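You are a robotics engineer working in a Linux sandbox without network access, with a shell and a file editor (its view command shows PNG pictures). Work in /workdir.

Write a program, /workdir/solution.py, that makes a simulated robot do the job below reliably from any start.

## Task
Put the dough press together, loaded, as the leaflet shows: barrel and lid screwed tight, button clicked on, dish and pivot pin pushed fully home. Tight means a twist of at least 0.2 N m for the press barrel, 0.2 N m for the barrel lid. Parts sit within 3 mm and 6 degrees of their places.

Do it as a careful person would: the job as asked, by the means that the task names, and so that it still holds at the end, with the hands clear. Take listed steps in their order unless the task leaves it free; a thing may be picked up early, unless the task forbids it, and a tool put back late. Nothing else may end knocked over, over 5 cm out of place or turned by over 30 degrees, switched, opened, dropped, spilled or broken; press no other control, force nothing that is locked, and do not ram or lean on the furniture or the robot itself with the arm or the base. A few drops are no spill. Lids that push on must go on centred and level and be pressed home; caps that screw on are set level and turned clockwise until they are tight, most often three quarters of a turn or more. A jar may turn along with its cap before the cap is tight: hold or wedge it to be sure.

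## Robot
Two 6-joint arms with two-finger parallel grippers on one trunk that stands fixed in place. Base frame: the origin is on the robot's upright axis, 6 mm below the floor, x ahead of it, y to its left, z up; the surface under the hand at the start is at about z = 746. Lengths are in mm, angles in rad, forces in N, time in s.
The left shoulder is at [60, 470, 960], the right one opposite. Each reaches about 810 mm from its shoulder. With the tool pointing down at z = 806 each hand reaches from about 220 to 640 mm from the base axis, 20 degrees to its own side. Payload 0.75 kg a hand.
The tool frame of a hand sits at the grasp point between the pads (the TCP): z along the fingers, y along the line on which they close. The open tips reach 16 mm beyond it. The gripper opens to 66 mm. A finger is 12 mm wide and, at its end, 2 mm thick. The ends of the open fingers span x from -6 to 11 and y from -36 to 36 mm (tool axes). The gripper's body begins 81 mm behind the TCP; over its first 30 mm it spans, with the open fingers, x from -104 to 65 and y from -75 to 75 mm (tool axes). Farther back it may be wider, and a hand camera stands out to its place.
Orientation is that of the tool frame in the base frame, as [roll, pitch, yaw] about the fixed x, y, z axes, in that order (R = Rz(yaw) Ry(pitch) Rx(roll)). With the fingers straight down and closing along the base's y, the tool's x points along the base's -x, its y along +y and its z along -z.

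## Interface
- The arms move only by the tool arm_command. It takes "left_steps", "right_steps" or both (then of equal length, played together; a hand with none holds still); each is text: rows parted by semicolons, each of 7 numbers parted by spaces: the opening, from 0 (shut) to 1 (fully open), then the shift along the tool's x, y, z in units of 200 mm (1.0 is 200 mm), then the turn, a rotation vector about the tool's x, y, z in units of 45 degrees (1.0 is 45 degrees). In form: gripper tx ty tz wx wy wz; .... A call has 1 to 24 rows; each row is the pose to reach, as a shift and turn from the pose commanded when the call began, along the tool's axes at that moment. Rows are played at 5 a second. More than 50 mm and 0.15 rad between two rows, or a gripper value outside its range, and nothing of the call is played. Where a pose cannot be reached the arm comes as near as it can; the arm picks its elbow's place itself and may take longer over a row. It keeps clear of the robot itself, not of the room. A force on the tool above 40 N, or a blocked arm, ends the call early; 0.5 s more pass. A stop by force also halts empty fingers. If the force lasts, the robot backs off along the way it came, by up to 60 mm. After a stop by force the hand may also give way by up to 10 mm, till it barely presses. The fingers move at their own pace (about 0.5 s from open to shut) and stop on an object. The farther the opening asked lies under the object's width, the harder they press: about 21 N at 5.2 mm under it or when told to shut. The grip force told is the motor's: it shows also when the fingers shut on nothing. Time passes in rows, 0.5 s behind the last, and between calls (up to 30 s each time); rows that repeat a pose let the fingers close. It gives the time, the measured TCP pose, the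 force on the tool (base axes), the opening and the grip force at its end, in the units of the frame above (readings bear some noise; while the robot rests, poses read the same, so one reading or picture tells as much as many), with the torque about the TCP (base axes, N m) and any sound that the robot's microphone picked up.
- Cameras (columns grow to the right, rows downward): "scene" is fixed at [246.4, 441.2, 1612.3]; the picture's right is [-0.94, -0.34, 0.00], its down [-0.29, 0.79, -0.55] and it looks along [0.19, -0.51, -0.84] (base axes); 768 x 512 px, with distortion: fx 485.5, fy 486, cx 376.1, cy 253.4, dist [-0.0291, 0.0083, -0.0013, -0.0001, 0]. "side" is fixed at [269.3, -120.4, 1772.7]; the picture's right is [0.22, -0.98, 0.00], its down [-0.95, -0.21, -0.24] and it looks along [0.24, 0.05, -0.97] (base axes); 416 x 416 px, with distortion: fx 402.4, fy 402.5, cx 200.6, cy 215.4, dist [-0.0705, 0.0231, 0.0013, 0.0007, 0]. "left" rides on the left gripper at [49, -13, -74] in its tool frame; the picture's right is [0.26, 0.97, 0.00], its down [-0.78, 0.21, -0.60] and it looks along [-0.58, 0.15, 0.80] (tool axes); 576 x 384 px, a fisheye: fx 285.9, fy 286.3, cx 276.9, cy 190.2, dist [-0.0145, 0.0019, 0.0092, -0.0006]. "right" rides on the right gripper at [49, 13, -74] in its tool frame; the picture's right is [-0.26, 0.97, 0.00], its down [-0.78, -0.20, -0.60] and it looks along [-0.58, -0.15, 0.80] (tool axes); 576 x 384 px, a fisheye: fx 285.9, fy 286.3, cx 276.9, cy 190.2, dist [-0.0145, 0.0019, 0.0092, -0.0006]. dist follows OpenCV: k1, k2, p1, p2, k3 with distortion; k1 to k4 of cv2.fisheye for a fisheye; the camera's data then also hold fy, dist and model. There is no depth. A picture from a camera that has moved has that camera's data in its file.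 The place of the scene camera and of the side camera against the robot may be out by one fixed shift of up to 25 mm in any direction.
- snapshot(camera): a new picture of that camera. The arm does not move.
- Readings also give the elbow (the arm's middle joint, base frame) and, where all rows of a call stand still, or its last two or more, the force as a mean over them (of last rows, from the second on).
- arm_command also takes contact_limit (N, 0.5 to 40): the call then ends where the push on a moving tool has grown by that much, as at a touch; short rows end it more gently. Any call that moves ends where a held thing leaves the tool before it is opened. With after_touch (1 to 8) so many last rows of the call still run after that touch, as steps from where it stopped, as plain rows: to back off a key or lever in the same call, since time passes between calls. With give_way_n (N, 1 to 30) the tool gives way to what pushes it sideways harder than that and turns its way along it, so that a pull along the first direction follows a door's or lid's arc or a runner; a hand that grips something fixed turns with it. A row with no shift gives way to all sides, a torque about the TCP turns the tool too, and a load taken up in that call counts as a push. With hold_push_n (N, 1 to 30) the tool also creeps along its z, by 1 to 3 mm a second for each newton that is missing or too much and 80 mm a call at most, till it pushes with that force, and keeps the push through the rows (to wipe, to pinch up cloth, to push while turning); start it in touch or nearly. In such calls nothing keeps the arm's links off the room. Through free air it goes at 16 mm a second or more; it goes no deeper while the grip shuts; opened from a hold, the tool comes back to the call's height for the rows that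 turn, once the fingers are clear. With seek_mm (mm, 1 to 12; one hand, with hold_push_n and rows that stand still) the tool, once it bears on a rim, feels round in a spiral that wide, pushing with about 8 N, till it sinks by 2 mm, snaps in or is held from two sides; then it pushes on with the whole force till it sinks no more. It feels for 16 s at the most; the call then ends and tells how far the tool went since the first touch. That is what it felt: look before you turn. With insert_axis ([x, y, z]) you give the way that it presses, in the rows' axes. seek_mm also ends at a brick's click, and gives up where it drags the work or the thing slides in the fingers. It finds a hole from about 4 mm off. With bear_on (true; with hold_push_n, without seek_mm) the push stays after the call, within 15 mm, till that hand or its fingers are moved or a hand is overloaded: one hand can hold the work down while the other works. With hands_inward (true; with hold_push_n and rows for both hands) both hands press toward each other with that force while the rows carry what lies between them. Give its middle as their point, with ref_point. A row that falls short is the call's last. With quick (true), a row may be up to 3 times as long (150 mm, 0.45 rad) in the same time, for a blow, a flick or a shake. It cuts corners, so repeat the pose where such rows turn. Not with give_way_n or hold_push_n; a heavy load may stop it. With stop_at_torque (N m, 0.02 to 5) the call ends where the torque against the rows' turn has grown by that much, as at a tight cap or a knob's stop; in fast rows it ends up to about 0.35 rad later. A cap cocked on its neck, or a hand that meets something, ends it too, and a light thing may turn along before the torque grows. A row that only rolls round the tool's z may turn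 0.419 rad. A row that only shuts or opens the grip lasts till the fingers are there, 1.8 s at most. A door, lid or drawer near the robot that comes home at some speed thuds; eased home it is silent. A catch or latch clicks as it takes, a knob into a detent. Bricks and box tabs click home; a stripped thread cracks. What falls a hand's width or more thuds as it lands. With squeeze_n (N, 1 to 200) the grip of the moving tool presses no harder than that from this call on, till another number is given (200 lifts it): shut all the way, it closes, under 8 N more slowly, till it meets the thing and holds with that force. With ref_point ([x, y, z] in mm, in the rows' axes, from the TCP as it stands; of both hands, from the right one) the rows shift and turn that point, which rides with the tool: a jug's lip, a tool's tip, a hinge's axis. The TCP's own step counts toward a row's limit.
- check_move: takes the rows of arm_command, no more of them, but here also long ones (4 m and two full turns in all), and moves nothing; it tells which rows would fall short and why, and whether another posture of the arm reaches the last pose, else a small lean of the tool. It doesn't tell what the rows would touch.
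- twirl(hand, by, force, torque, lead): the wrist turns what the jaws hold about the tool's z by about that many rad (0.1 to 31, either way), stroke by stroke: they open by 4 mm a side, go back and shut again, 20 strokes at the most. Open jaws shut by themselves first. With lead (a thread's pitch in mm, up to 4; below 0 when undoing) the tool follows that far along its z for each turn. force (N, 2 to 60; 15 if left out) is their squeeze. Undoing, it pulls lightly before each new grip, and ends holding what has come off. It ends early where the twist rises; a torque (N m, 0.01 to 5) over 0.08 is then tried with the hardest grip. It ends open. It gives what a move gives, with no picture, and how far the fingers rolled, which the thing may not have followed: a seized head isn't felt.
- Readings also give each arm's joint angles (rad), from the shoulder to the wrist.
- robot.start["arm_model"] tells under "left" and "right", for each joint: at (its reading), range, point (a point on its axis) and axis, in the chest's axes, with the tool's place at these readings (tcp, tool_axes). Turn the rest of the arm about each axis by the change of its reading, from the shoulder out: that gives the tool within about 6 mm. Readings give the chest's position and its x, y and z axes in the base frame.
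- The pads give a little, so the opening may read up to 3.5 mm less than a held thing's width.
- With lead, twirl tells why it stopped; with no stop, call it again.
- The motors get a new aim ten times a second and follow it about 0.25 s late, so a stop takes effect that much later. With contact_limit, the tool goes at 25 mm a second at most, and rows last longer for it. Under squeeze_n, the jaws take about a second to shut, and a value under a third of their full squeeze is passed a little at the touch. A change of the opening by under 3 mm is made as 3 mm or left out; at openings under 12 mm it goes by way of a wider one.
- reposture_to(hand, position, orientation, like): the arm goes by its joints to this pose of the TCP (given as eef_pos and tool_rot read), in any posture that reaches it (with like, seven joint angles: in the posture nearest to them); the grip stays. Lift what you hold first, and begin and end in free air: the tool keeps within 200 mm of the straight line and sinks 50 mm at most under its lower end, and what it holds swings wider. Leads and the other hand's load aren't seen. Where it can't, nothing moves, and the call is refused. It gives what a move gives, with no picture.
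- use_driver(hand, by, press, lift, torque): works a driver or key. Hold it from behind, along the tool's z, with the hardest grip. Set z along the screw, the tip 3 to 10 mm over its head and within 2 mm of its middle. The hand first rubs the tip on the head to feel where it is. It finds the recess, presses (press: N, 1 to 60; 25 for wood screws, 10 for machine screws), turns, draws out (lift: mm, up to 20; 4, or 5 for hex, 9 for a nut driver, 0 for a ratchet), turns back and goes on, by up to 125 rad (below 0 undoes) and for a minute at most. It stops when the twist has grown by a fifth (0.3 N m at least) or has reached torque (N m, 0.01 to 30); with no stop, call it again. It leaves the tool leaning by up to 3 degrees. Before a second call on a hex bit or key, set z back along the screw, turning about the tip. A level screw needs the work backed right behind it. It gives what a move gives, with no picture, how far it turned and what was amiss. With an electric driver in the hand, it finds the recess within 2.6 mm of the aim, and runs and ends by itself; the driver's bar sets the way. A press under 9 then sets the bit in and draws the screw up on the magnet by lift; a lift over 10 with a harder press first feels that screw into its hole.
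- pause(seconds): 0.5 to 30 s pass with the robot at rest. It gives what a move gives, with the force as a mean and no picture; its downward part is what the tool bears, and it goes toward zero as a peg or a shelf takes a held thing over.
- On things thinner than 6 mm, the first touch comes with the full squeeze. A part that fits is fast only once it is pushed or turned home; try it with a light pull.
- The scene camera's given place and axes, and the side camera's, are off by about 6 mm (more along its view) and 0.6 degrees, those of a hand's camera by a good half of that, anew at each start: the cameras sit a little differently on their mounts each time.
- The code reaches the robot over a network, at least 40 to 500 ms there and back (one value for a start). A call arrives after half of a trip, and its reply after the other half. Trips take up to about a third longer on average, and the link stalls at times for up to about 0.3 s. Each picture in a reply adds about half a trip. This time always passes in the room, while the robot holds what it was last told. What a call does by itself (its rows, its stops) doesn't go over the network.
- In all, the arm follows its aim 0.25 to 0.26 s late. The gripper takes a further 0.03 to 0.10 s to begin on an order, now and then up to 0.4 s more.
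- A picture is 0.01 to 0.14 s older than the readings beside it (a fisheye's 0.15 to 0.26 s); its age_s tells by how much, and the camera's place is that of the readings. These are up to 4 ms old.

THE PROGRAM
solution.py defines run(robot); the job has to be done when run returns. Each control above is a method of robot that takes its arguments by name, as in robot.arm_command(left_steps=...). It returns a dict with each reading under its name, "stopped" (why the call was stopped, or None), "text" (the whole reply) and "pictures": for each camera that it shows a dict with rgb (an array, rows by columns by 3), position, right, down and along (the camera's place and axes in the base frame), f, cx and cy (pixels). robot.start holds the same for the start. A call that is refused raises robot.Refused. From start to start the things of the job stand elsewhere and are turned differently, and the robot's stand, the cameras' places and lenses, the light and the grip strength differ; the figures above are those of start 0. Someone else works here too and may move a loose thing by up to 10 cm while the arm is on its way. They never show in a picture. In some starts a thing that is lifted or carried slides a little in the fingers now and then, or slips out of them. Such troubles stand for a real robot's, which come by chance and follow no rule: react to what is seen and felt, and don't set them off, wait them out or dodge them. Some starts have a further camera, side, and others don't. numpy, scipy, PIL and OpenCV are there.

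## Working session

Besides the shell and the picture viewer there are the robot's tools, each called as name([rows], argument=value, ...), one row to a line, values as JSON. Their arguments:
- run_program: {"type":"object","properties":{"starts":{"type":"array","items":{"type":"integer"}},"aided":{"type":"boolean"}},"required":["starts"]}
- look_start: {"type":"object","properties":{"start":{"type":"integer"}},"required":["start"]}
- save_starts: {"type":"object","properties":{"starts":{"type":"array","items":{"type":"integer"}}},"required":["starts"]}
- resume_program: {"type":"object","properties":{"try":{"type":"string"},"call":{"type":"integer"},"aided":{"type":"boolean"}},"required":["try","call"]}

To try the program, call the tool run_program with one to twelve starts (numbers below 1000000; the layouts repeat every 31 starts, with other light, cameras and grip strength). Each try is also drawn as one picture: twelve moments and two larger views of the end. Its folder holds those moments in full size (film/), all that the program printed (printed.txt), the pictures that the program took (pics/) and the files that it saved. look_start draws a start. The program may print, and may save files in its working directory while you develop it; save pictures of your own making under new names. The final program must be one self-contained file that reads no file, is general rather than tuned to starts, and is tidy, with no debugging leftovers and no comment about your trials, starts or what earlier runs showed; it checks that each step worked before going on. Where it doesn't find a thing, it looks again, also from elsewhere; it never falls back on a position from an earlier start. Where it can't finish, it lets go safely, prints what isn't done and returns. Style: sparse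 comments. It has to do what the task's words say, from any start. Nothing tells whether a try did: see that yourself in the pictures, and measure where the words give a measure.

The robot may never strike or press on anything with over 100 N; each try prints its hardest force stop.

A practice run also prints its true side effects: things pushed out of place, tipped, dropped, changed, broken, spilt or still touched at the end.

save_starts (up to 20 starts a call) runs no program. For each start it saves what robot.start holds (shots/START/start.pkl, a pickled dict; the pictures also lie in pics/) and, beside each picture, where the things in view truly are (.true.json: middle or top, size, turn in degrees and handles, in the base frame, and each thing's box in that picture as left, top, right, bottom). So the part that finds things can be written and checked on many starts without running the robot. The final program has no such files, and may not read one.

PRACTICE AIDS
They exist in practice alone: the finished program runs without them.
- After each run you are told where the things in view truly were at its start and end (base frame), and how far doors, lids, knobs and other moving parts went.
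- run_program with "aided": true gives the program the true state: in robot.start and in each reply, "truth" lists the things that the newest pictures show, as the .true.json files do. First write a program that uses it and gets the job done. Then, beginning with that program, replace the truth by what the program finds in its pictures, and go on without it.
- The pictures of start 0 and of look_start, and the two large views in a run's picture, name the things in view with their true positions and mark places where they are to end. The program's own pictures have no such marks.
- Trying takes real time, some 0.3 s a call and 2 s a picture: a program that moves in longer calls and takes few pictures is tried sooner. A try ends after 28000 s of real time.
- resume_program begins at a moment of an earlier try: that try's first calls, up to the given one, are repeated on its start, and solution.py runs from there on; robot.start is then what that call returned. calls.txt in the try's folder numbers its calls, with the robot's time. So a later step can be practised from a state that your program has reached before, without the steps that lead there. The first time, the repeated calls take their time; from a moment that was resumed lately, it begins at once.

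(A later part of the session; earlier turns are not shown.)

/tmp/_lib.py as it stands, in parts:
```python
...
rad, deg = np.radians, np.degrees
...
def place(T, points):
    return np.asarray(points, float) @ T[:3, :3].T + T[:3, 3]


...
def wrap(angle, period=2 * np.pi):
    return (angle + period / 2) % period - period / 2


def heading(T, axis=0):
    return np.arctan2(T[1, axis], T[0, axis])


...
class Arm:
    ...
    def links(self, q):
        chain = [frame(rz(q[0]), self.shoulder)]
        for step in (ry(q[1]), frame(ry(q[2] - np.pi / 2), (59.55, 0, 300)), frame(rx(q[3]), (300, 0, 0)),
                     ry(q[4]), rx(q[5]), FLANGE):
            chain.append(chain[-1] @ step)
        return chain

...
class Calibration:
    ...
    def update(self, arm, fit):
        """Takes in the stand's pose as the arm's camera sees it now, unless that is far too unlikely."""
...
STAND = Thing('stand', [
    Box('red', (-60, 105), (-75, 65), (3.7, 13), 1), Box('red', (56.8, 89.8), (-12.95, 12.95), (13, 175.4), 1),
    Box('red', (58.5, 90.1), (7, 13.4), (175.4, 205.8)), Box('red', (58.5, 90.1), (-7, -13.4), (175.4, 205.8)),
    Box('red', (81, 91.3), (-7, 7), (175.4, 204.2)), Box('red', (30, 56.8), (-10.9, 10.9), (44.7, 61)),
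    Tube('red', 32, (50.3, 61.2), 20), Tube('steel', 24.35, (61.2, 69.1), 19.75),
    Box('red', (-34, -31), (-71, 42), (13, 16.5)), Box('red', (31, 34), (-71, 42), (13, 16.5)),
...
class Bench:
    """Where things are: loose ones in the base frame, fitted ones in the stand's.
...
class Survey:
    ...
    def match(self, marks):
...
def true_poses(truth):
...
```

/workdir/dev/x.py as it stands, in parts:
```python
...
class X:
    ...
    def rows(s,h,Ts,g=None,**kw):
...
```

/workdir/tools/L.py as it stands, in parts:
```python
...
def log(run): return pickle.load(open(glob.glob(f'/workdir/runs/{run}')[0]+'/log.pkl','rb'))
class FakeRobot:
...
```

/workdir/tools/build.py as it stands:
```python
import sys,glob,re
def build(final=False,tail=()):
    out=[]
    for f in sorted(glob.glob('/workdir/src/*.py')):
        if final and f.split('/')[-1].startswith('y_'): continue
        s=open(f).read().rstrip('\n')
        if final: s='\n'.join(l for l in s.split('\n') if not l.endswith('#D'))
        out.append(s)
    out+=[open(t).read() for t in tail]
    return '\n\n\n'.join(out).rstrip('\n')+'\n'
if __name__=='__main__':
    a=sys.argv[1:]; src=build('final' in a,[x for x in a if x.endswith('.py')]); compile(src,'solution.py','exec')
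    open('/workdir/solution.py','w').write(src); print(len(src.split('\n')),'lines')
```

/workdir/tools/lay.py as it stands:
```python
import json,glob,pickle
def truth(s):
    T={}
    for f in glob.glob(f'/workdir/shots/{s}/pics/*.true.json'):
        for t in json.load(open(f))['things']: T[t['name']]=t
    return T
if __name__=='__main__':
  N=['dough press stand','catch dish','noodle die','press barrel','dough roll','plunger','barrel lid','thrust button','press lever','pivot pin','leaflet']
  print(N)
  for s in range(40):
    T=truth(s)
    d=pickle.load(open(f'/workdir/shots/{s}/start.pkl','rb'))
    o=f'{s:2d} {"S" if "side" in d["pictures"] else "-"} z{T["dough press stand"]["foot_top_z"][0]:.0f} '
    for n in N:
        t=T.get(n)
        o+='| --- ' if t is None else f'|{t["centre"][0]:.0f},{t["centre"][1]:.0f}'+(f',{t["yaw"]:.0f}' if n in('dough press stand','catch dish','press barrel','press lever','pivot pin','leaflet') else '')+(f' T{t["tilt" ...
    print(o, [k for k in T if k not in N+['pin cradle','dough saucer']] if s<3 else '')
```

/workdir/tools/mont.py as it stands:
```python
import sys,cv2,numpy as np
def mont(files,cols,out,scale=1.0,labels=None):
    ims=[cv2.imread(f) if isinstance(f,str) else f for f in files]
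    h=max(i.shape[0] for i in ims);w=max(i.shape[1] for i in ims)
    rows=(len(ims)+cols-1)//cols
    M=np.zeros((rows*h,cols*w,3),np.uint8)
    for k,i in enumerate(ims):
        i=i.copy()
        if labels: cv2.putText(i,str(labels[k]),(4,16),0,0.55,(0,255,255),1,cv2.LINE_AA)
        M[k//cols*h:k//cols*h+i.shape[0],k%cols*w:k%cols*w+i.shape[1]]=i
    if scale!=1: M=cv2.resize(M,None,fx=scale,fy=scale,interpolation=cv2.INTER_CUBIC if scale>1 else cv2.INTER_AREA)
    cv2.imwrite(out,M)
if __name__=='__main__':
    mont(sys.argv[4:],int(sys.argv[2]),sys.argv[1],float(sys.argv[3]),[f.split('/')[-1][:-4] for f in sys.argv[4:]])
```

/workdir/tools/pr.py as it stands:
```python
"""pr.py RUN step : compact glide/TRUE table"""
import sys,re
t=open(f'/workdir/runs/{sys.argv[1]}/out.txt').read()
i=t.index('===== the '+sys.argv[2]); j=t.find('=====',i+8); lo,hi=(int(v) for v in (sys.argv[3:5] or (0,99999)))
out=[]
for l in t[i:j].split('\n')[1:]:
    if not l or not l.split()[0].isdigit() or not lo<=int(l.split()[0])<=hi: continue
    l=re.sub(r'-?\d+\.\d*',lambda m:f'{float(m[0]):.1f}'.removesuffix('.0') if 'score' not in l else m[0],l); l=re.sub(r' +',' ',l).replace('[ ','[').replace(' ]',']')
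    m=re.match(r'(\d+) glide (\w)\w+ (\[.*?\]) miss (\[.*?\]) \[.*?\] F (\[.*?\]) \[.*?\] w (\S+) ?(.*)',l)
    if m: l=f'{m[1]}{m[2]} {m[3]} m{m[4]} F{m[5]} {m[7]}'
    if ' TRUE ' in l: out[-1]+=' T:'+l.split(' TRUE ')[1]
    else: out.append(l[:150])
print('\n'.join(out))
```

```bash
cd /workdir && cat > dev/pins.py <<'EOF'
import sys,re; sys.path.insert(0,'/workdir/tools')
from L import *
b=Bench(FakeRobot(0)); A={'left':b.left,'right':b.right}
for d in sorted(sum((glob.glob('/workdir/runs/'+g) for g in sys.argv[1].split(',')),[])):
    run=d.split('/')[-1]; T={}; rows=[]; S0=None
    for l in log(run):
        if l[0]=='snap': T.update(l[9]); continue
        if l[0]!='move': continue
        _,side,before,orders,q,r=l; a=A[side]; T.update({t['name']:t for t in r.get('truth',[])})
        if 'pivot pin' not in T or 'dough press stand' not in T: continue
        S=true_poses(T)[STAND]; p=place(inv(S),T['pivot pin']['centre'])
        if abs(p[0]-72)<5 and abs(p[2]-194)<5 and p[1]>-42.5 and 15<r[side+'_gripper_width']<20:
            if S0 is None: S0=S; print(run,side,'yaw',round(deg(heading(S))),'at',S[:2,3].round(),'bearing of way',round(deg(wrap(heading(S)+np.pi/2-q[0]))),'lever',place(inv(S),T['press lever']['centre']).round(1),T['press lever']['tilt'])
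            lag=(a.links(orders[-1]-a.lag(q,np.sign(orders[-1]-q)))[-1]-a.links(q)[-1])[:3,3]@S[:3,1]
            rows.append('%.0f/%.0f/%.0f/%.0f'%(p[1],lag,-np.array(r[side+'_contact_force'])@S[:3,1],(place(S,(72,0,0))-place(S0,(72,0,0)))@S[:3,1]))
        elif rows and len(sys.argv)<3: break
    print('   ',' '.join(rows[:int(os.environ.get('N',22))]))
EOF
python3 dev/pins.py '043_start*,045_start*'
```

```text
043_start11 right yaw -66 at [392.  -6.] bearing of way -31 lever [-15.3  -1.3 195. ] 0
    -41/-2/6/0 -36/-1/7/0 -31/-0/13/0 -27/0/13/0 -22/0/13/0 -18/0/13/0 -14/1/15/0 -10/2/13/0 -7/2/14/0 -6/4/17/0 -6/1/17/4 -5/1/19/6 -5/-2/5/6
    
    
043_start14 right yaw -48 at [422.  85.] bearing of way -11 lever [-15.3   0.8 190. ] 2
    -41/0/12/0 -36/1/16/0 -29/-1/17/0 -22/-0/17/0 -16/-1/18/0 -9/-1/18/0 -5/2/25/0 -6/0/25/5 -6/1/26/7 -6/0/27/9 -6/-1/13/9
043_start15 right yaw -44 at [409.  81.] bearing of way -7 lever [-14.2  -0.1 192. ] 1
    -42/1/8/0 -36/1/16/0 -31/1/18/0 -26/1/18/0 -21/1/19/0 -15/3/19/0 -9/-0/19/0 -6/1/25/1 -5/1/23/3 -6/0/25/7 -6/1/25/9 -6/-1/-1/9
043_start16 right yaw -36 at [369.  16.] bearing of way 6 lever [-14.6   0.2 192. ] 1
    -41/-2/12/0 -36/0/11/0 -32/2/20/0 -28/1/20/0 -23/0/17/0 -21/4/21/0 -19/4/20/1 -16/5/21/1 -14/4/21/1 -10/1/21/1 -6/2/23/1 -7/4/23/3 -6/1/23/6 -7/1/24/9 -7/-2/11/9
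043_start17 right yaw -94 at [393.  54.] bearing of way -68 lever [-15.1   2.4 193. ] 1
    -41/-0/5/0 -37/2/5/0 -36/4/9/0 -36/-3/-8/0 -35/6/11/0 -35/-4/-8/0 -35/7/10/0 -35/-2/-8/0 -33/7/10/0 -31/6/11/0 -29/7/10/0 -28/6/11/0 -26/7/11/0 -24/7/11/0 -22/6/12/0 -20/6/11/0 -20/8/12/0 -21/-2/-8/0 -18/7/12/0 -16/7/12/0 -15/9/13/0 -17/-0/-9/0
043_start18 right yaw -48 at [430.  93.] bearing of way -12 lever [-16.7   0.7 192. ] 1
    -42/-2/11/0 -41/-2/10/0 -34/-1/13/0 -28/-2/13/0 -22/-1/14/0 -17/-1/14/0 -12/-1/16/0 -5/-1/15/0 -5/0/20/1 -5/0/20/3 -6/-0/21/7 -6/-2/12/7
043_start19 right yaw -51 at [392.  39.] bearing of way -14 lever [-14.7  -3.2 192. ] 1
    -42/-2/10/0 -42/-1/10/0 -37/1/14/0 -31/-1/15/0 -26/-0/14/0 -21/0/14/0 -15/-1/15/0 -10/-0/15/0 -6/-0/16/0 -5/1/21/0 -5/1/22/2 -5/1/22/5 -5/-2/6/5
043_start20 right yaw -38 at [435. 131.] bearing of way 2 lever [-15.4  -0.3 193. ] 1
    -42/-1/12/0 -40/-1/13/0 -34/-1/20/0 -29/-0/22/0 -23/-0/20/0 -18/-0/22/0 -12/-0/23/0 -7/-0/23/0 -6/0/25/4 -6/0/25/6 -6/-0/26/9 -6/-0/27/11 -5/-1/20/10
043_start21 right yaw -59 at [394. 108.] bearing of way -29 lever [-14.4  -0.3 192. ] 1
    -41/-2/4/0 -36/-1/13/0 -33/-0/16/0 -28/-1/16/0 -23/-1/17/0 -20/-0/16/0 -16/-1/17/0 -12/-0/17/0 -7/-1/18/0 -5/0/21/1 -5/0/21/3 -6/-1/23/7 -6/1/23/7 -6/-2/3/7
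    
045_start23 right yaw -34 at [418.  95.] bearing of way 6 lever [-15.8  -1.9 192. ] 1
    -42/0/11/0 -38/-2/10/0 -34/2/17/0 -30/1/17/0 -25/1/17/0 -20/0/17/0 -15/1/18/0 -12/3/18/0 -8/1/18/0 -8/1/21/4 -7/1/22/6 -7/1/23/9 -6/1/24/10 -7/-0/20/10
045_start24 right yaw -129 at [407.  87.] bearing of way -106 lever [-15.2   1.8 194. ] 0
    -41/1/3/0 -36/2/6/0 -36/7/7/0 -36/-3/-6/0 -36/8/8/0 -36/-4/-3/0 -36/8/7/0 -36/-2/-6/0 -36/9/8/0 -36/-3/-5/0 -36/10/10/0 -35/-3/-5/0 -36/10/7/0 -36/-2/-6/0 -35/10/9/0 -35/-3/-5/0 -34/10/8/0 -35/-3/-7/0 -35/11/9/0 -35/-2/-6/0 -34/10/10/0 -34/-2/-5/0
045_start25 right yaw -35 at [391.  61.] bearing of way 6 lever [-15.  -2. 192.] 1
    -40/-1/11/0 -37/2/15/0 -32/0/18/0 -27/1/18/0 -22/0/18/0 -18/3/19/0 -13/1/19/0 -9/1/19/0 -5/1/21/0 -5/2/21/2 -5/2/22/5 -7/1/21/9 -7/-2/9/9
045_start26 right yaw -119 at [340. -13.] bearing of way -99 lever [-16.6  -0.4 193. ] 1
    -41/1/2/0 -37/3/5/0 -37/7/7/0 -36/-2/-3/0 -36/8/6/0 -36/-3/-4/0 -36/9/7/0 -36/-2/-3/0 -35/10/7/0 -35/-3/-4/0 -35/11/8/0 -35/-2/-4/0 -35/11/7/0 -35/-3/-4/0 -35/10/7/0 -35/-4/-2/0 -35/10/6/0 -35/-3/-3/0 -34/10/7/0 -35/-4/-3/0 -35/10/7/0 -35/-3/-0/0
045_start27 right yaw -34 at [418.  53.] bearing of way 9 lever [-15.   -1.3 194. ] 0
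    -41/-2/10/0 -36/-1/14/0 -31/-0/15/0 -26/1/16/0 -21/-0/16/0 -15/-0/16/0 -10/-0/17/0 -5/-1/19/0 -5/1/22/0 -5/1/23/3 -6/1/22/6 -7/-2/12/6
    
    
045_start30 right yaw -108 at [393.  50.] bearing of way -82 lever [-15.1  -2.5 194. ] 0
    -42/-1/1/0 -41/-1/0/0 -37/3/2/0 -36/5/6/0 -36/-3/-5/0 -36/6/6/0 -36/-2/-4/0 -36/8/5/0 -36/-3/-5/0 -35/9/7/0 -36/-3/-5/0 -35/9/6/0 -35/-1/-4/0 -35/9/8/0 -35/-3/0/0 -35/9/7/0 -35/-3/-5/0 -34/9/7/0 -34/-2/-3/0 -34/9/7/0 -34/-3/-4/0 -34/9/7/0
045_start31 right yaw -83 at [412.  47.] bearing of way -51 lever [-15.6   4.7 192. ] 1
    -37/2/10/0 -36/4/14/0 -36/5/17/0 -36/-2/-11/0 -34/5/16/0 -32/4/15/0 -29/5/16/0 -27/4/15/0 -25/5/16/0 -22/4/17/0 -20/5/16/0 -18/4/16/0 -16/4/17/0 -15/5/15/0 -16/-2/-13/0 -12/5/17/0 -10/5/16/0 -8/4/17/1 -7/4/19/3 -7/5/18/5 -7/4/20/8 -7/0/6/8
045_start35 right yaw -107 at [406.  61.] bearing of way -86 lever [-14.7   0.4 192. ] 1
    -40/-0/1/0 -37/3/3/0 -37/6/5/0 -42/-1/-1/0 -36/6/4/0 -37/-3/-4/0 -36/7/6/0 -36/-5/-3/0 -35/8/7/0 -35/-4/-4/0 -35/9/6/0 -35/-3/-4/0 -35/10/8/0 -35/-4/-2/0 -35/10/8/0 -34/-4/-5/0 -34/10/7/0 -34/-3/-1/0 -34/10/7/0 -34/-4/-4/0 -34/10/7/0 -33/-3/-4/0
045_start38 right yaw -62 at [428.  39.] bearing of way -24 lever [-14.5  -0.  192. ] 1
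    -41/-2/11/0 -36/-1/14/0 -32/0/17/0 -26/-0/16/0 -21/-1/17/0 -14/-2/17/0 -8/-1/18/0 -7/1/12/2 -7/3/22/4 -7/1/23/7 -7/0/24/10 -7/-2/-8/10
045_start39 right yaw -78 at [392.  35.] bearing of way -47 lever [-15.3  -0.  192. ] 1
    -41/-1/5/0 -36/0/12/0 -34/3/13/1 -29/0/15/1 -24/1/12/1 -21/3/15/1 -17/2/14/1 -13/1/15/1 -10/1/16/2 -6/2/17/2 -5/4/18/2 -5/3/19/5 -5/3/19/7 -5/-1/9/7
```

```bash
cd /workdir; python3 tools/pr.py 045_start35 lever 625 692 | cut -c1-170 | grep -v ' fit ' | awk 'NR<48 || NR>75'
```

```text
625r [597.8 -163.8 794.8] m[-0.7 -0.8 -0.7] F[-11.7 -5.3 1.6] 
626r [597.8 -163.8 763.8] m[1.5 -0.5 1.3] F[-3.6 -1.2 3] 
627r [597.8 -163.8 755.8] m[1.9 -0.3 2.6] F[2 -0.4 2.2] 
628 grip right 0 11.5 25.9 
629r [597.8 -163.8 800.8] m[0.4 0.1 3.9] F[14.6 5.8 -6] 
630 held lever score 0.96 0.66 n 146 moved [1.5 -0.14 1.63] [0.15 1.14 0.13]
631 travel right [279.9 2.2 802.4] q [1.1 0.6 1.7 0.4 0.5 -0.9] vias 2 miss [0.6 1.3 1.5] w 11.5 
632r [279.9 2.2 765.4] m[1.4 1.5 2.4] F[-1.6 -3 1.9] 
633r [279.9 2.2 754.4] m[2.3 1.1 4.5] F[-6.6 -8.5 6.6] 
635 grip right 30.2 30.4 0 
636r [282.4 3.1 803.7] m[-1.1 -2 -3.1] F[5.4 7.3 -4.6] 
636 FETCH lever left tilt -0 cost 0.6 seat 0.1 0.1
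637 travel right [380 -440 962.2] q [0.1 -0.2 2.1 -0 1 0.1] vias 1 miss [-0.3 1.4 -1.4] w 30.4 
638 travel left [280 -1.1 799.6] q [-1.1 0.8 1.2 -0 1.1 0.5] vias 1 miss [-1.3 -2.8 3.6] w 65.8 
640l [281.9 1.1 792.9] m[0.2 -0.3 2] F[0.5 -2.1 2.5] 
641l [281.9 1.1 761.9] m[-0.2 -0.6 1.2] F[-0.5 0 2.1] 
642l [281.9 1.1 753.9] m[-0.1 0.5 -1.1] F[-0.7 0.8 2.6] 
643 grip left 0 11.5 25.9 
644l [281.9 1.1 798.9] m[-0.2 1 -3.2] F[-1 1.5 -6.7] 
645 held lever score 0.89 0.63 n 121 moved [-0.49 0.23 -2.44] [-0.23 -0.22 0.02]
646 travel left [417.1 98.5 965.3] q [-0.8 0.6 1 -0.1 1.5 1.1] vias 2 miss [1.7 0.4 1.6] w 11.5 
647l [417.1 98.5 941.3] m[-0.1 0.1 -1.1] F[2.2 -2 1.5] 
648 held lever score 0.78 0.51 n 117 moved [-0.54 0.84 0.98] [-7.46 -4.57 1.63]
649l [414.6 93.6 941.8] m[-0.3 0.8 -0.9] F[-11.1 12.2 -4.3] 
650 held lever score 0.86 0.61 n 122 moved [-0.3 0.38 2.59] [-0.51 -0.09 -0.8]
651l [412.8 89.7 943.8] m[-0.9 0.4 -1.9] F[-10.5 12.8 -5.6] 
652l [412.3 87.8 943.8] m[-0.3 -0.2 -0.6] F[-11 12.4 -5.3]  T:lever [-38.8 -1.8 200] yaw 1 tilt 10 [177 224]
653l [410.9 83.3 943.9] m[1.1 2.1 -0.2] F[-4.6 6.7 -2.5] 
653 feed 21.7 [0.4 -0.1 -0.5] [0 0 0] T:lever [-36.8 -1.2 201] yaw 1 tilt 9 [177 224]
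654l [410.4 81.2 943.9] m[1.7 4.1 -0.1] F[-12.8 15.9 -5.6] 
654 feed 21.7 [0.2 -0.1 -0.5] [0 0 0] T:lever [-36.8 -1.2 201] yaw 1 tilt 10 [177 224]
655l [412.2 88.5 944.2] m[0.5 -0 1.8] F[12.7 -14 0.8] 
656l [410.1 80.7 944.2] m[3.9 4.5 0.8] F[-11.4 17.8 -4.6] 
656 feed 22.1 [2.3 -0.7 0.6] [0 0 0] T:lever [-37.4 0.7 202] yaw 1 tilt 9 [179 226]
657l [410.9 89.3 943.9] m[0.1 -0.4 1.4] F[12.2 -14 0.4] 
658l [408.5 80.6 943.9] m[3.5 4.6 1.1] F[-12.3 16.4 -5.1] 
658 feed 21.5 [0.5 -0.1 0.7] [0 0 0] T:lever [-36.8 -1.2 202] yaw 0 tilt 9 [180 224]
659l [411.8 88.4 943.8] m[-0 -0.6 2.9] F[13.2 -14.2 0.8] 
660l [409.3 79.6 943.8] m[3.5 5.3 0.9] F[-7.6 12.7 -1.8] 
660 feed 21.4 [1.2 -0.3 0.4] [1.3 -0.4 0.4] T:lever [-37.1 -0.2 202] yaw 0 tilt 9 [179 224]
661l [409.2 89.1 943.9] m[0.6 -0 2] F[12.1 -14 0.5] 
662l [406.6 79.7 943.9] m[4.9 6.3 0.6] F[-10.4 18 -5.6] 
662 feed 22.1 [-0 0 0.1] [-1.3 0.3 0.5] T:lever [-37.8 -1.5 202] yaw 0 tilt 9 [179 224]
663l [410.8 89.4 942.5] m[0.6 0.1 1.9] F[13 -13.7 0.6] 
664l [407.9 79.3 942.5] m[4 6 1.1] F[-13 18.1 -5.1] 
664 feed 21.6 [0.9 -0.3 -0.8] [0.8 -0.2 -1.2] T:lever [-36.8 -1.2 201] yaw 0 tilt 9 [178 223]
665l [409.9 89.1 944.9] m[1.5 -1.1 1.7] F[13.5 -13.8 0.9] 
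684 feed 21.5 [0.9 -0.3 0.1] [0 0 0] T:lever [-36.8 -1.2 201] yaw 0 tilt 8 [182 221]
685l [409.8 89.7 944.1] m[0.8 0.6 1.9] F[12.9 -13.9 1.1] 
686l [407.2 80.2 944.1] m[4.3 5.2 1.3] F[-5.6 10.5 -1.8] 
686 feed 21.6 [0.4 -0.1 1.1] [0 0 0] T:lever [-36.8 -1.2 202] yaw 1 tilt 8 [182 222]
686 TROUBLE Trouble('the lever does not go in') lay_lever_in
687l [417.1 98.5 941.3] m[0.8 -0.3 2.3] F[10.8 -11.5 0.5] 
688r [380 -440 962.2] m[-1.3 0 -1.7] F[0.6 0.9 -4.1] 
688 ASIDE lever left -> [280 15 743.2] cost 0.8 tried 0
689 STOP stopped in row 14 (left hand): the force on the tool passed its limit at 40 N (the readings are from after the stop); the commanded pose is n
689 TROUBLE Stopped('the left arm stopped: stopped in row 14 (left hand): the force on the tool passed its limit at 40 N (the readings are from after 
690r [380 -440 962.2] m[0.1 -1 2.7] F[1 0.1 -2.6] 
690 ASIDE lever left -> [280 -15 743.2] cost 1.5 tried 1
692 travel left [280.7 -31 800.5] q [-1.1 1 0.8 -0.1 1.5 0.5] vias 1 miss [1.8 -0.6 1] w 11.5 
```

```bash
cd /workdir && cat tools/show.py; COLS=2 SC=1.4 python3 tools/show.py 045_start35:645,648,650; grep -n "held lever" runs/045_start35/out.txt | cut -c1-140
```

```text
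"""show.py RUN call[,call..] [crop x0 y0 x1 y1 | auto] : snapshots with their fits -> v/m.png"""
import sys,pickle,glob,cv2,numpy as np,os
sys.path.insert(0,'/workdir/tools'); from mont import mont
def load(run): return [l for l in pickle.load(open(sorted(glob.glob(f'/workdir/runs/{run}'))[-1]+'/log.pkl','rb')) if l[0]=='snap']
def rgb(l): return cv2.imdecode(np.frombuffer(l[3]['rgb'],np.uint8),1)
def pic(l,sc=1.,box=None,dots=True):
    im=cv2.resize((255*(rgb(l)[:,:,::-1]/255.)**.75).astype(np.uint8),None,fx=sc,fy=sc,interpolation=cv2.INTER_CUBIC)
    for f in l[8] if dots else []:
        for u,c,g in zip(f['pixels'],f['crease'],f['good']):
            cv2.circle(im,tuple(int(v) for v in (u+.5)*sc*16-8),14,((0,255,0) if not c else (255,255,0)) if g else (255,0,255),-1,cv2.LINE_AA,4)
    im=im[::-1,::-1]
    if box: b=(np.array(box)*sc).astype(int); im=im[b[1]:b[3],b[0]:b[2]]
    return im.copy()
if __name__=='__main__':
    ims,labs=[],[]; box=[int(v) for v in os.environ['BOX'].split(',')] if 'BOX' in os.environ else None
    for a in sys.argv[1:]:
        run,_,calls=a.partition(':'); S=load(run)
        if not calls: print(run,' '.join(f'{l[2]}{l[1][0]}{len(l[8])}' for l in S)); continue
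        for c in calls.split(','):
            l=min(S,key=lambda l:abs(l[2]-int(c))); ims.append(pic(l,float(os.environ.get('SC',1)),box,'RAW' not in os.environ)); labs.append(f'{run[-8:]} {l[2]} {l[1]}')
    if ims: mont(ims,int(os.environ.get('COLS',min(len(ims),max(1,1500//ims[0].shape[1])))),'/workdir/v/m.png',1.,labs)
970:630   held lever score 0.96 0.66 n 146 moved [ 1.5  -0.14  1.63] [0.15 1.14 0.13]
986:645   held lever score 0.89 0.63 n 121 moved [-0.49  0.23 -2.44] [-0.23 -0.22  0.02]
989:648   held lever score 0.78 0.51 n 117 moved [-0.54  0.84  0.98] [-7.46 -4.57  1.63]
992:650   held lever score 0.86 0.61 n 122 moved [-0.3   0.38  2.59] [-0.51 -0.09 -0.8 ]
1158:742   held lever score 0.92 0.64 n 130 moved [-0.08  0.08 -1.27] [-0.15 -0.39  0.15]
1161:745   held lever score 0.78 0.54 n 107 moved [-0.1  -0.06 -0.39] [ 0.17 -0.23  0.15]
1164:747   held lever score 0.74 0.48 n 109 moved [-0.42  0.96 -0.81] [-7.5  -3.76  1.27]
1298:833   held lever score 0.91 0.64 n 128 moved [ 0.12  0.08 -1.99] [-0.31 -0.32 -0.03]
1301:836   held lever score 0.78 0.53 n 114 moved [-0.06 -0.02 -0.13] [-0.02 -0.21  0.06]
1304:838   held lever score 0.69 0.48 n 100 moved [-0.5   0.86 -1.23] [-6.82 -3.63  1.38]
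1438:924   held lever score 0.97 0.68 n 137 moved [1.59 0.1  2.74] [-0.67 -0.74 -0.01]
1441:927   held lever score 0.88 0.57 n 129 moved [-0.06 -0.13  0.8 ] [ 0.37 -1.55  0.41]
1444:929   held lever score 0.82 0.56 n 119 moved [ 0.06 -0.01 -0.02] [ 0.17 -0.57  0.17]
```

View /workdir/v/m.png

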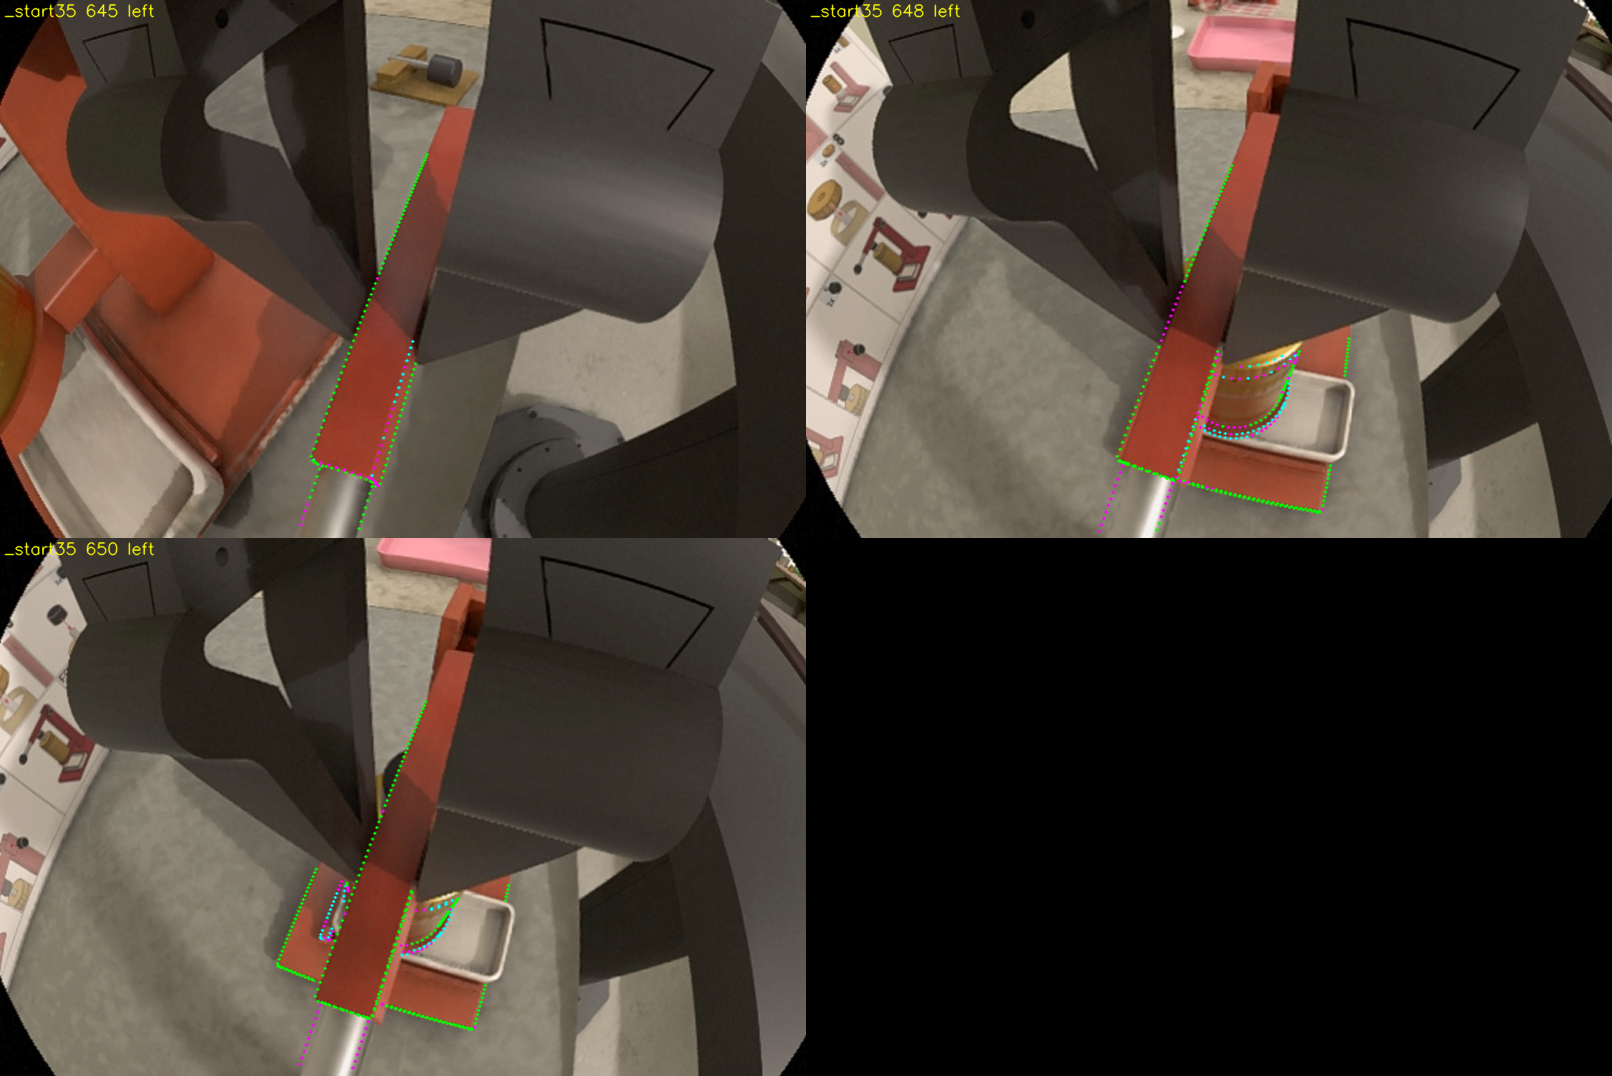

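```bash
cd /workdir && cat > dev/holds.py <<'EOF'
import re,glob,sys,numpy as np,collections
N=collections.Counter()
for d in sorted(sum((glob.glob('/workdir/runs/'+g) for g in sys.argv[1].split(',')),[])):
    for l in open(d+'/out.txt'):
        m=re.match(r'(\d+) +held (\w+) score (\S+) (\S+) n (\d+) moved \[(.*?)\] \[(.*?)\]',l)
        if m:
            t,r=np.array(m[6].split(),float),np.array(m[7].split(),float); N[m[2]]+=1
            if abs(r).max()>3 or abs(t).max()>4.5 or abs(t[1])>1.5: print(d[-11:],m[1],m[2],m[3],m[5],t.round(1),r.round(1))
print(N)
EOF
python3 dev/holds.py '043_start*,045_start*'; cat src/d_track.py | sed -n 95,222p; cat src/c_hand.py
```

```text
043_start18 496 lever 0.91 225 [-0.4 -0.8  1.5] [ 3.8 -0.   2.4]
043_start19 567 lever 0.92 228 [ 2.9  0.1 -5.4] [-0.3 -0.6  0. ]
043_start19 570 lever 0.75 229 [-1.4  1.   1.3] [-4.1  0.8  0.7]
043_start21 218 die 0.91 310 [-1.3 -0.1  5.9] [ 0.9 -1.1 -2.4]
043_start22 223 die 0.91 312 [-0.1 -0.   0.7] [ 1.3 -0.  -3.7]
045_start23 343 lid 0.56 106 [ 0.6 -0.5 -0.8] [-1.4  5.1  1.4]
045_start29 525 lever 0.83 156 [-1.6  0.2 -4.5] [ 0.8 17.4  0.4]
045_start29 585 lever 0.64 138 [ 4.  -0.6 -6.1] [ 7.3 -9.8  1. ]
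045_start31 562 lever 0.36 62 [-6.7 -1.2 -3.9] [ 0.1  0.8 -0. ]
045_start35 648 lever 0.78 117 [-0.5  0.8  1. ] [-7.5 -4.6  1.6]
045_start35 747 lever 0.74 109 [-0.4  1.  -0.8] [-7.5 -3.8  1.3]
045_start35 838 lever 0.69 100 [-0.5  0.9 -1.2] [-6.8 -3.6  1.4]
045_start39 609 lever 0.85 230 [-0.1 -0.6  0.9] [3.8 0.2 2.3]
Counter({'barrel': 103, 'lever': 89, 'die': 82, 'lid': 77, 'dish': 74, 'plunger': 73, 'pin': 69, 'button': 67, 'dough': 63})
        eye = inv(pose)[:3, 3]
        step = step or np.clip(norm(eye) / 60, 1.5, 3.1)
        found = [(*edge, np.full(len(edge[0]), i)) for i, solid in enumerate(shape) for edge in solid.edges(eye, step)]
        points, along, away, owner = (np.concatenate(column) for column in zip(*found))
        rays = points - eye
        reach = norm(rays, axis=1)
        outward = unit(np.cross(rays, along))
        outward *= np.where((outward * away).sum(1) < 0, -1, 1)[:, None]
        tints = np.array([solid.tint for solid in shape] + ['none'])
        aside = outward * reach[:, None] * .004
        outer, inner = hits(shape, eye, rays + aside), hits(shape, eye, rays - aside)
        beyond = tints[np.where(np.isfinite(outer.min(0)), outer.argmin(0), -1)]
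        alike = beyond == tints[owner]
        seam = alike & (outer.argmin(0) != inner.argmin(0))
        seam &= np.maximum(abs(outer.min(0) - 1), abs(inner.min(0) - 1)) * reach < 4
        pixels = picture.project(place(pose, points))
        tangent = picture.project(place(pose, points + along)) - pixels
        normal = unit(tangent[:, ::-1] * [1, -1])
        normal *= np.sign(((picture.project(place(pose, points + outward)) - pixels) * normal).sum(1))[:, None]
        keep = ~seam & (hits(shape, eye, rays, .35).min(0) > 1 - 1.2 / reach)
        keep &= norm(tangent, axis=1) > .12 * picture.focal / reach
        whole = keep.sum()
        keep &= picture.inside(pixels) & ~hidden(place(pose, points), blockers)
        self.share, self.keep = keep.sum() / max(whole, 1), keep
        self.points, self.pixels, self.normal = points[keep], pixels[keep], normal[keep]
        self.kind, self.owner = np.where(alike, 'crease', tints[owner])[keep], owner[keep]

    def evidence(self, picture, reach):
        """Offsets along each normal, with the contrast and the edge's plausibility there."""
        offsets = np.arange(-reach - 2, reach + 2.1, .5)
        line = self.pixels[:, None] + self.normal[:, None] * offsets[None, :, None]
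        tangent = (self.normal[:, ::-1] * [1, -1])[:, None] * np.where(self.kind == 'hole', .4, 1)[:, None, None]
        profile = sum(picture.colours(line + tangent * k) for k in (-1, 0, 1)) / 3
        contrast = norm(profile[:, 5:-3] - profile[:, 3:-5], axis=2)
        weight = contrast / (contrast + 8)
        for kind in set(self.kind):
            rows = self.kind == kind
            if kind in ('crease', 'grey'):
                weight[rows] *= .5
            else:
                tint = tint_of(kind, profile[rows])
                weight[rows] *= np.clip((tint[:, :-8] - tint[:, 8:]) / .4, 0, 1)
        return offsets[4:-4], contrast, weight

    def candidates(self, picture, reach):
        offsets, contrast, weight = self.evidence(picture, reach)
        a, b, c = contrast[:, :-2], contrast[:, 1:-1], contrast[:, 2:]
        where = offsets[1:-1] + .25 * (a - c) / np.minimum(a - 2 * b + c, -1e-6)
        weight = np.where((b > a) & (b >= c) & (b > 2.5), weight[:, 1:-1], 0)
        best = np.argsort(-weight, axis=1)[:, :3]
        return np.take_along_axis(where, best, 1), np.take_along_axis(weight, best, 1)


FINE = ((6, 2.5), (4, 1.2), (3, .8))


class Guess:
    """A shape's likely pose in the camera's frame, with its spread (mm, degrees) about a basis fixed in the shape."""

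    def __init__(self, shape, pose, spread, basis=np.eye(4), blockers=()):
        self.shape, self.pose, self.basis, self.blockers = shape, pose, basis, blockers
        self.spread = np.array(spread, float) * [1, 1, 1, 1.75, 1.75, 1.75]

    def moved(self, pose, amount):
        return pose @ self.basis @ twist(amount * TWIST_UNITS) @ inv(self.basis)


class Fit:
    """Moves a shape till its edges lie on the picture's.

    info weighs a twist of the result; score is the share of edge points that found their edge.
    """

    def __init__(self, picture, guess, start=None, stages=FINE):
        prior = np.diag(1 / guess.spread ** 2)
        self.pose, self.info = guess.pose if start is None else start, prior * 0
        self.score = self.merit = self.count = 0
        for reach, width in stages:
            self.outline = line = Outline(picture, guess.shape, self.pose, guess.blockers)
            if len(line.points) < 12:
                return
            where, weight = line.candidates(picture, reach)
            rows = np.arange(len(where))

            def offset(T):
                return ((picture.project(place(T, line.points)) - line.pixels) * line.normal).sum(1)

            slope = np.array([offset(guess.moved(self.pose, d * .01)) * 100 for d in np.eye(6)]).T
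            for _ in range(5):
                miss = where - offset(self.pose)[:, None]
                trust = weight / (1 + (miss / width) ** 2) ** 2
                self.miss, self.trust = miss[rows, trust.argmax(1)], trust.max(1)
                self.info = slope.T @ (slope * self.trust[:, None]) / width ** 2
                drift = untwist(inv(guess.pose @ guess.basis) @ self.pose @ guess.basis) / TWIST_UNITS
                pull = slope.T @ (self.trust * self.miss) / width ** 2 - prior @ drift
                self.pose = guess.moved(self.pose, np.linalg.solve(self.info + prior, pull))
        good = (abs(self.miss) < 1.2) & (self.trust > .08)
        worth = np.where(line.kind == 'crease', .3, 1)
        self.count, self.score = good.sum(), good @ worth / worth.sum()
        self.merit = (worth * np.sqrt(self.trust)).sum() / (worth.sum() + 10)


def search(picture, guess, tries=1500):
    """Draws poses from the guess, narrows in on those whose outline suits the picture, and fits the best."""
    random, leaders, width, best = np.random.default_rng(0), np.zeros((1, 6)), 1.2 * guess.spread, guess.pose
    for stage in range(5):
        line = Outline(picture, guess.shape, best, guess.blockers)
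        if len(line.points) < 12:
            break
        some = random.permutation(len(line.points))[:160]
        amounts = leaders[random.integers(len(leaders), size=tries)] + random.normal(size=(tries, 6)) * width
        amounts[:len(leaders)] = leaders
        turns = Rotation.from_rotvec(amounts[:, 3:] / 100).as_matrix()
        points = place(inv(guess.basis), line.points[some]) @ turns.transpose(0, 2, 1) + amounts[:, None, :3]
        pixels = picture.project(place(guess.pose @ guess.basis, points).astype(np.float32))
        scale = picture.focal / norm(best[:3, 3]) * norm(np.r_[width[:3], width[3:] / 100 * points.std((0, 1)).max()])
        scores = picture.agreement(pixels, line.normal[some], line.kind[some], np.clip(scale / 5, 1.3, 9))
        scores -= .002 * ((amounts / guess.spread) ** 2).sum(1)
        order = np.argsort(-scores)
        leaders, ranked = amounts[order[:25]], pixels[order[:25]]
        best, width, tries = guess.moved(guess.pose, leaders[0]), width * .45, 700
        if scale < 2.5:
            break
    starts = [best]
    if stage:
        apart = np.flatnonzero(norm(ranked - ranked[0], axis=2).mean(1) > 2.5)
        starts += [guess.moved(guess.pose, leaders[i]) for i in apart[:1]]
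    return max((Fit(picture, guess, start) for start in starts), key=lambda fit: fit.merit)
# ---------------------------------------------------------------- the hand

# Cross-sections of a finger in the tool frame: z, x from, x to, y from, y to (y beyond its pad).
FINGER = np.array([(16, -1.1, 8.3, 0, 2.5), (-25, -15.7, 17, 3.8, 19.7), (-54, -27, 27, 7, 28), (-81, -27, 27, 7, 30)])
FINGER_EDGES = [((-1.8, .06, 14), (-23.9, 6.1, -48), (-1, 0, 0)), ((.8, -.13, 16), (6.4, -.13, 16), (0, 0, 1)),
                ((7.51, 4.67, -28), (10.04, 6.13, -41.5), (-1, 0, 0)), ((11.6, 6.47, -44.3), (17.9, 7.4, -51.1), (-1, 0, 0)),
                ((4, 7.52, -55.44), (16, 7.52, -55.44), (0, 0, 1)), ((9.17, 3.74, 13), (16.92, 19.66, -25), (1, 1, 0))]
PALM = [((-25, 30), (-75, 75), (-105, -81)), ((-110, -25), (-25, 25), (-145, -81)),
        ((30, 65), (-28, 28), (-100, -70)), ((-33, 33), (-30, 30), (-220, -105))]
OPEN = 66.
PAD = shift(3.6, 0, 11)


def finger_sections(opening, side, heights):
    x0, x1, y0, y1 = (np.interp(-np.array(heights), -FINGER[:, 0], FINGER[:, i]) for i in range(1, 5))
    return np.concatenate([np.c_[x, side * (y + opening / 2), heights] for x in (x0, (x0 + x1) / 2, x1) for y in (y0, y1)])


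def finger_edges(opening):
    return [Wire('dark', *((np.array(ends) + [0, opening / 2, 0]) * [1, side, 1]), np.array(away) * [1, side, 1])
            for *ends, away in FINGER_EDGES for side in (-1, 1)]


@functools.lru_cache(64)
def finger_solids(opening):
    return [Hull(finger_sections(opening, side, (16, -25, -54, -68))) for side in (-1, 1)]


def box_points(ends, pitch=20):
    grid = np.array(list(itertools.product(*(np.linspace(a, b, 2 + int((b - a) / pitch)) for a, b in ends))))
    return grid[((grid == grid.min(0)) | (grid == grid.max(0))).any(1)]


PALM_POINTS = np.concatenate([box_points(ends) for ends in PALM])


@functools.lru_cache(64)
def finger_points(opening, tips=True):
    heights = (16, 8, 0, -10, -22, -36, -52, -66)[0 if tips else 3:]
    return np.concatenate([finger_sections(opening, side, heights) for side in (-1, 1)])
```

```bash
cd /workdir && COLS=3 SC=0.9 python3 tools/show.py 043_start18:496 043_start19:567,570 045_start29:525,585 045_start31:562; python3 tools/pr.py 045_start29 lever 514 531 | cut -c1-150 | grep -v ' fit '
```

```text
514 grip right 30.2 30.5 0 
515r [246.7 -58.1 802] m[-2.4 0.9 -1.9] F[-0.6 -1.3 -5] 
515 FETCH lever left tilt -12 cost 0.7 seat 0.2 0.1
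516 travel right [380 -440 967] q [0.1 -0.2 2.1 0 1 0.1] vias 0 miss [0.3 1.3 -0.8] w 30.5 
518 travel left [238.1 -53.1 805] q [-1.2 1 0.8 -0.1 1.5 2.5] vias 1 miss [-1.3 0.7 0.7] w 65.9 
520l [237.9 -50.7 799.4] m[-0.2 1.2 -2] F[0.7 -3.4 2.4] 
521l [237.9 -50.7 768.4] m[0.2 -0.1 1.8] F[1.6 -2.7 4] 
522l [237.9 -50.7 760.4] m[-0.6 0.4 -3.8] F[2.2 -5.2 1.4] 
523 grip left 0 11.6 32.5 
524l [237.9 -50.7 805.4] m[0.1 2.3 -6] F[0 -2 -8.6] 
525 held lever score 0.83 0.51 n 156 moved [-1.57 0.22 -4.48] [0.76 17.42 0.44]
526 STOP stopped in row 4 (left hand): the force on the tool passed its limit at 40 N (the readings are from after the stop); the commanded pose is no
526 TROUBLE Stopped('the left arm stopped: stopped in row 4 (left hand): the force on the tool passed its limit at 40 N (the readings are from after t
527r [380 -440 967] m[-0.6 -1.6 2.6] F[4.4 0 -2.1] 
527 ASIDE lever left -> [250 -75 748] cost 1.9 tried 7
530 travel left [260.9 -75.3 800.3] q [-1.4 0.9 1 0.5 1.2 -1.6] vias 2 miss [0.2 -3.9 14] w 11.6 
531 STOP 
531 TROUBLE Stopped('the left arm stopped: out of reach') back_off>put_by>set_down>glide>follow>send
```

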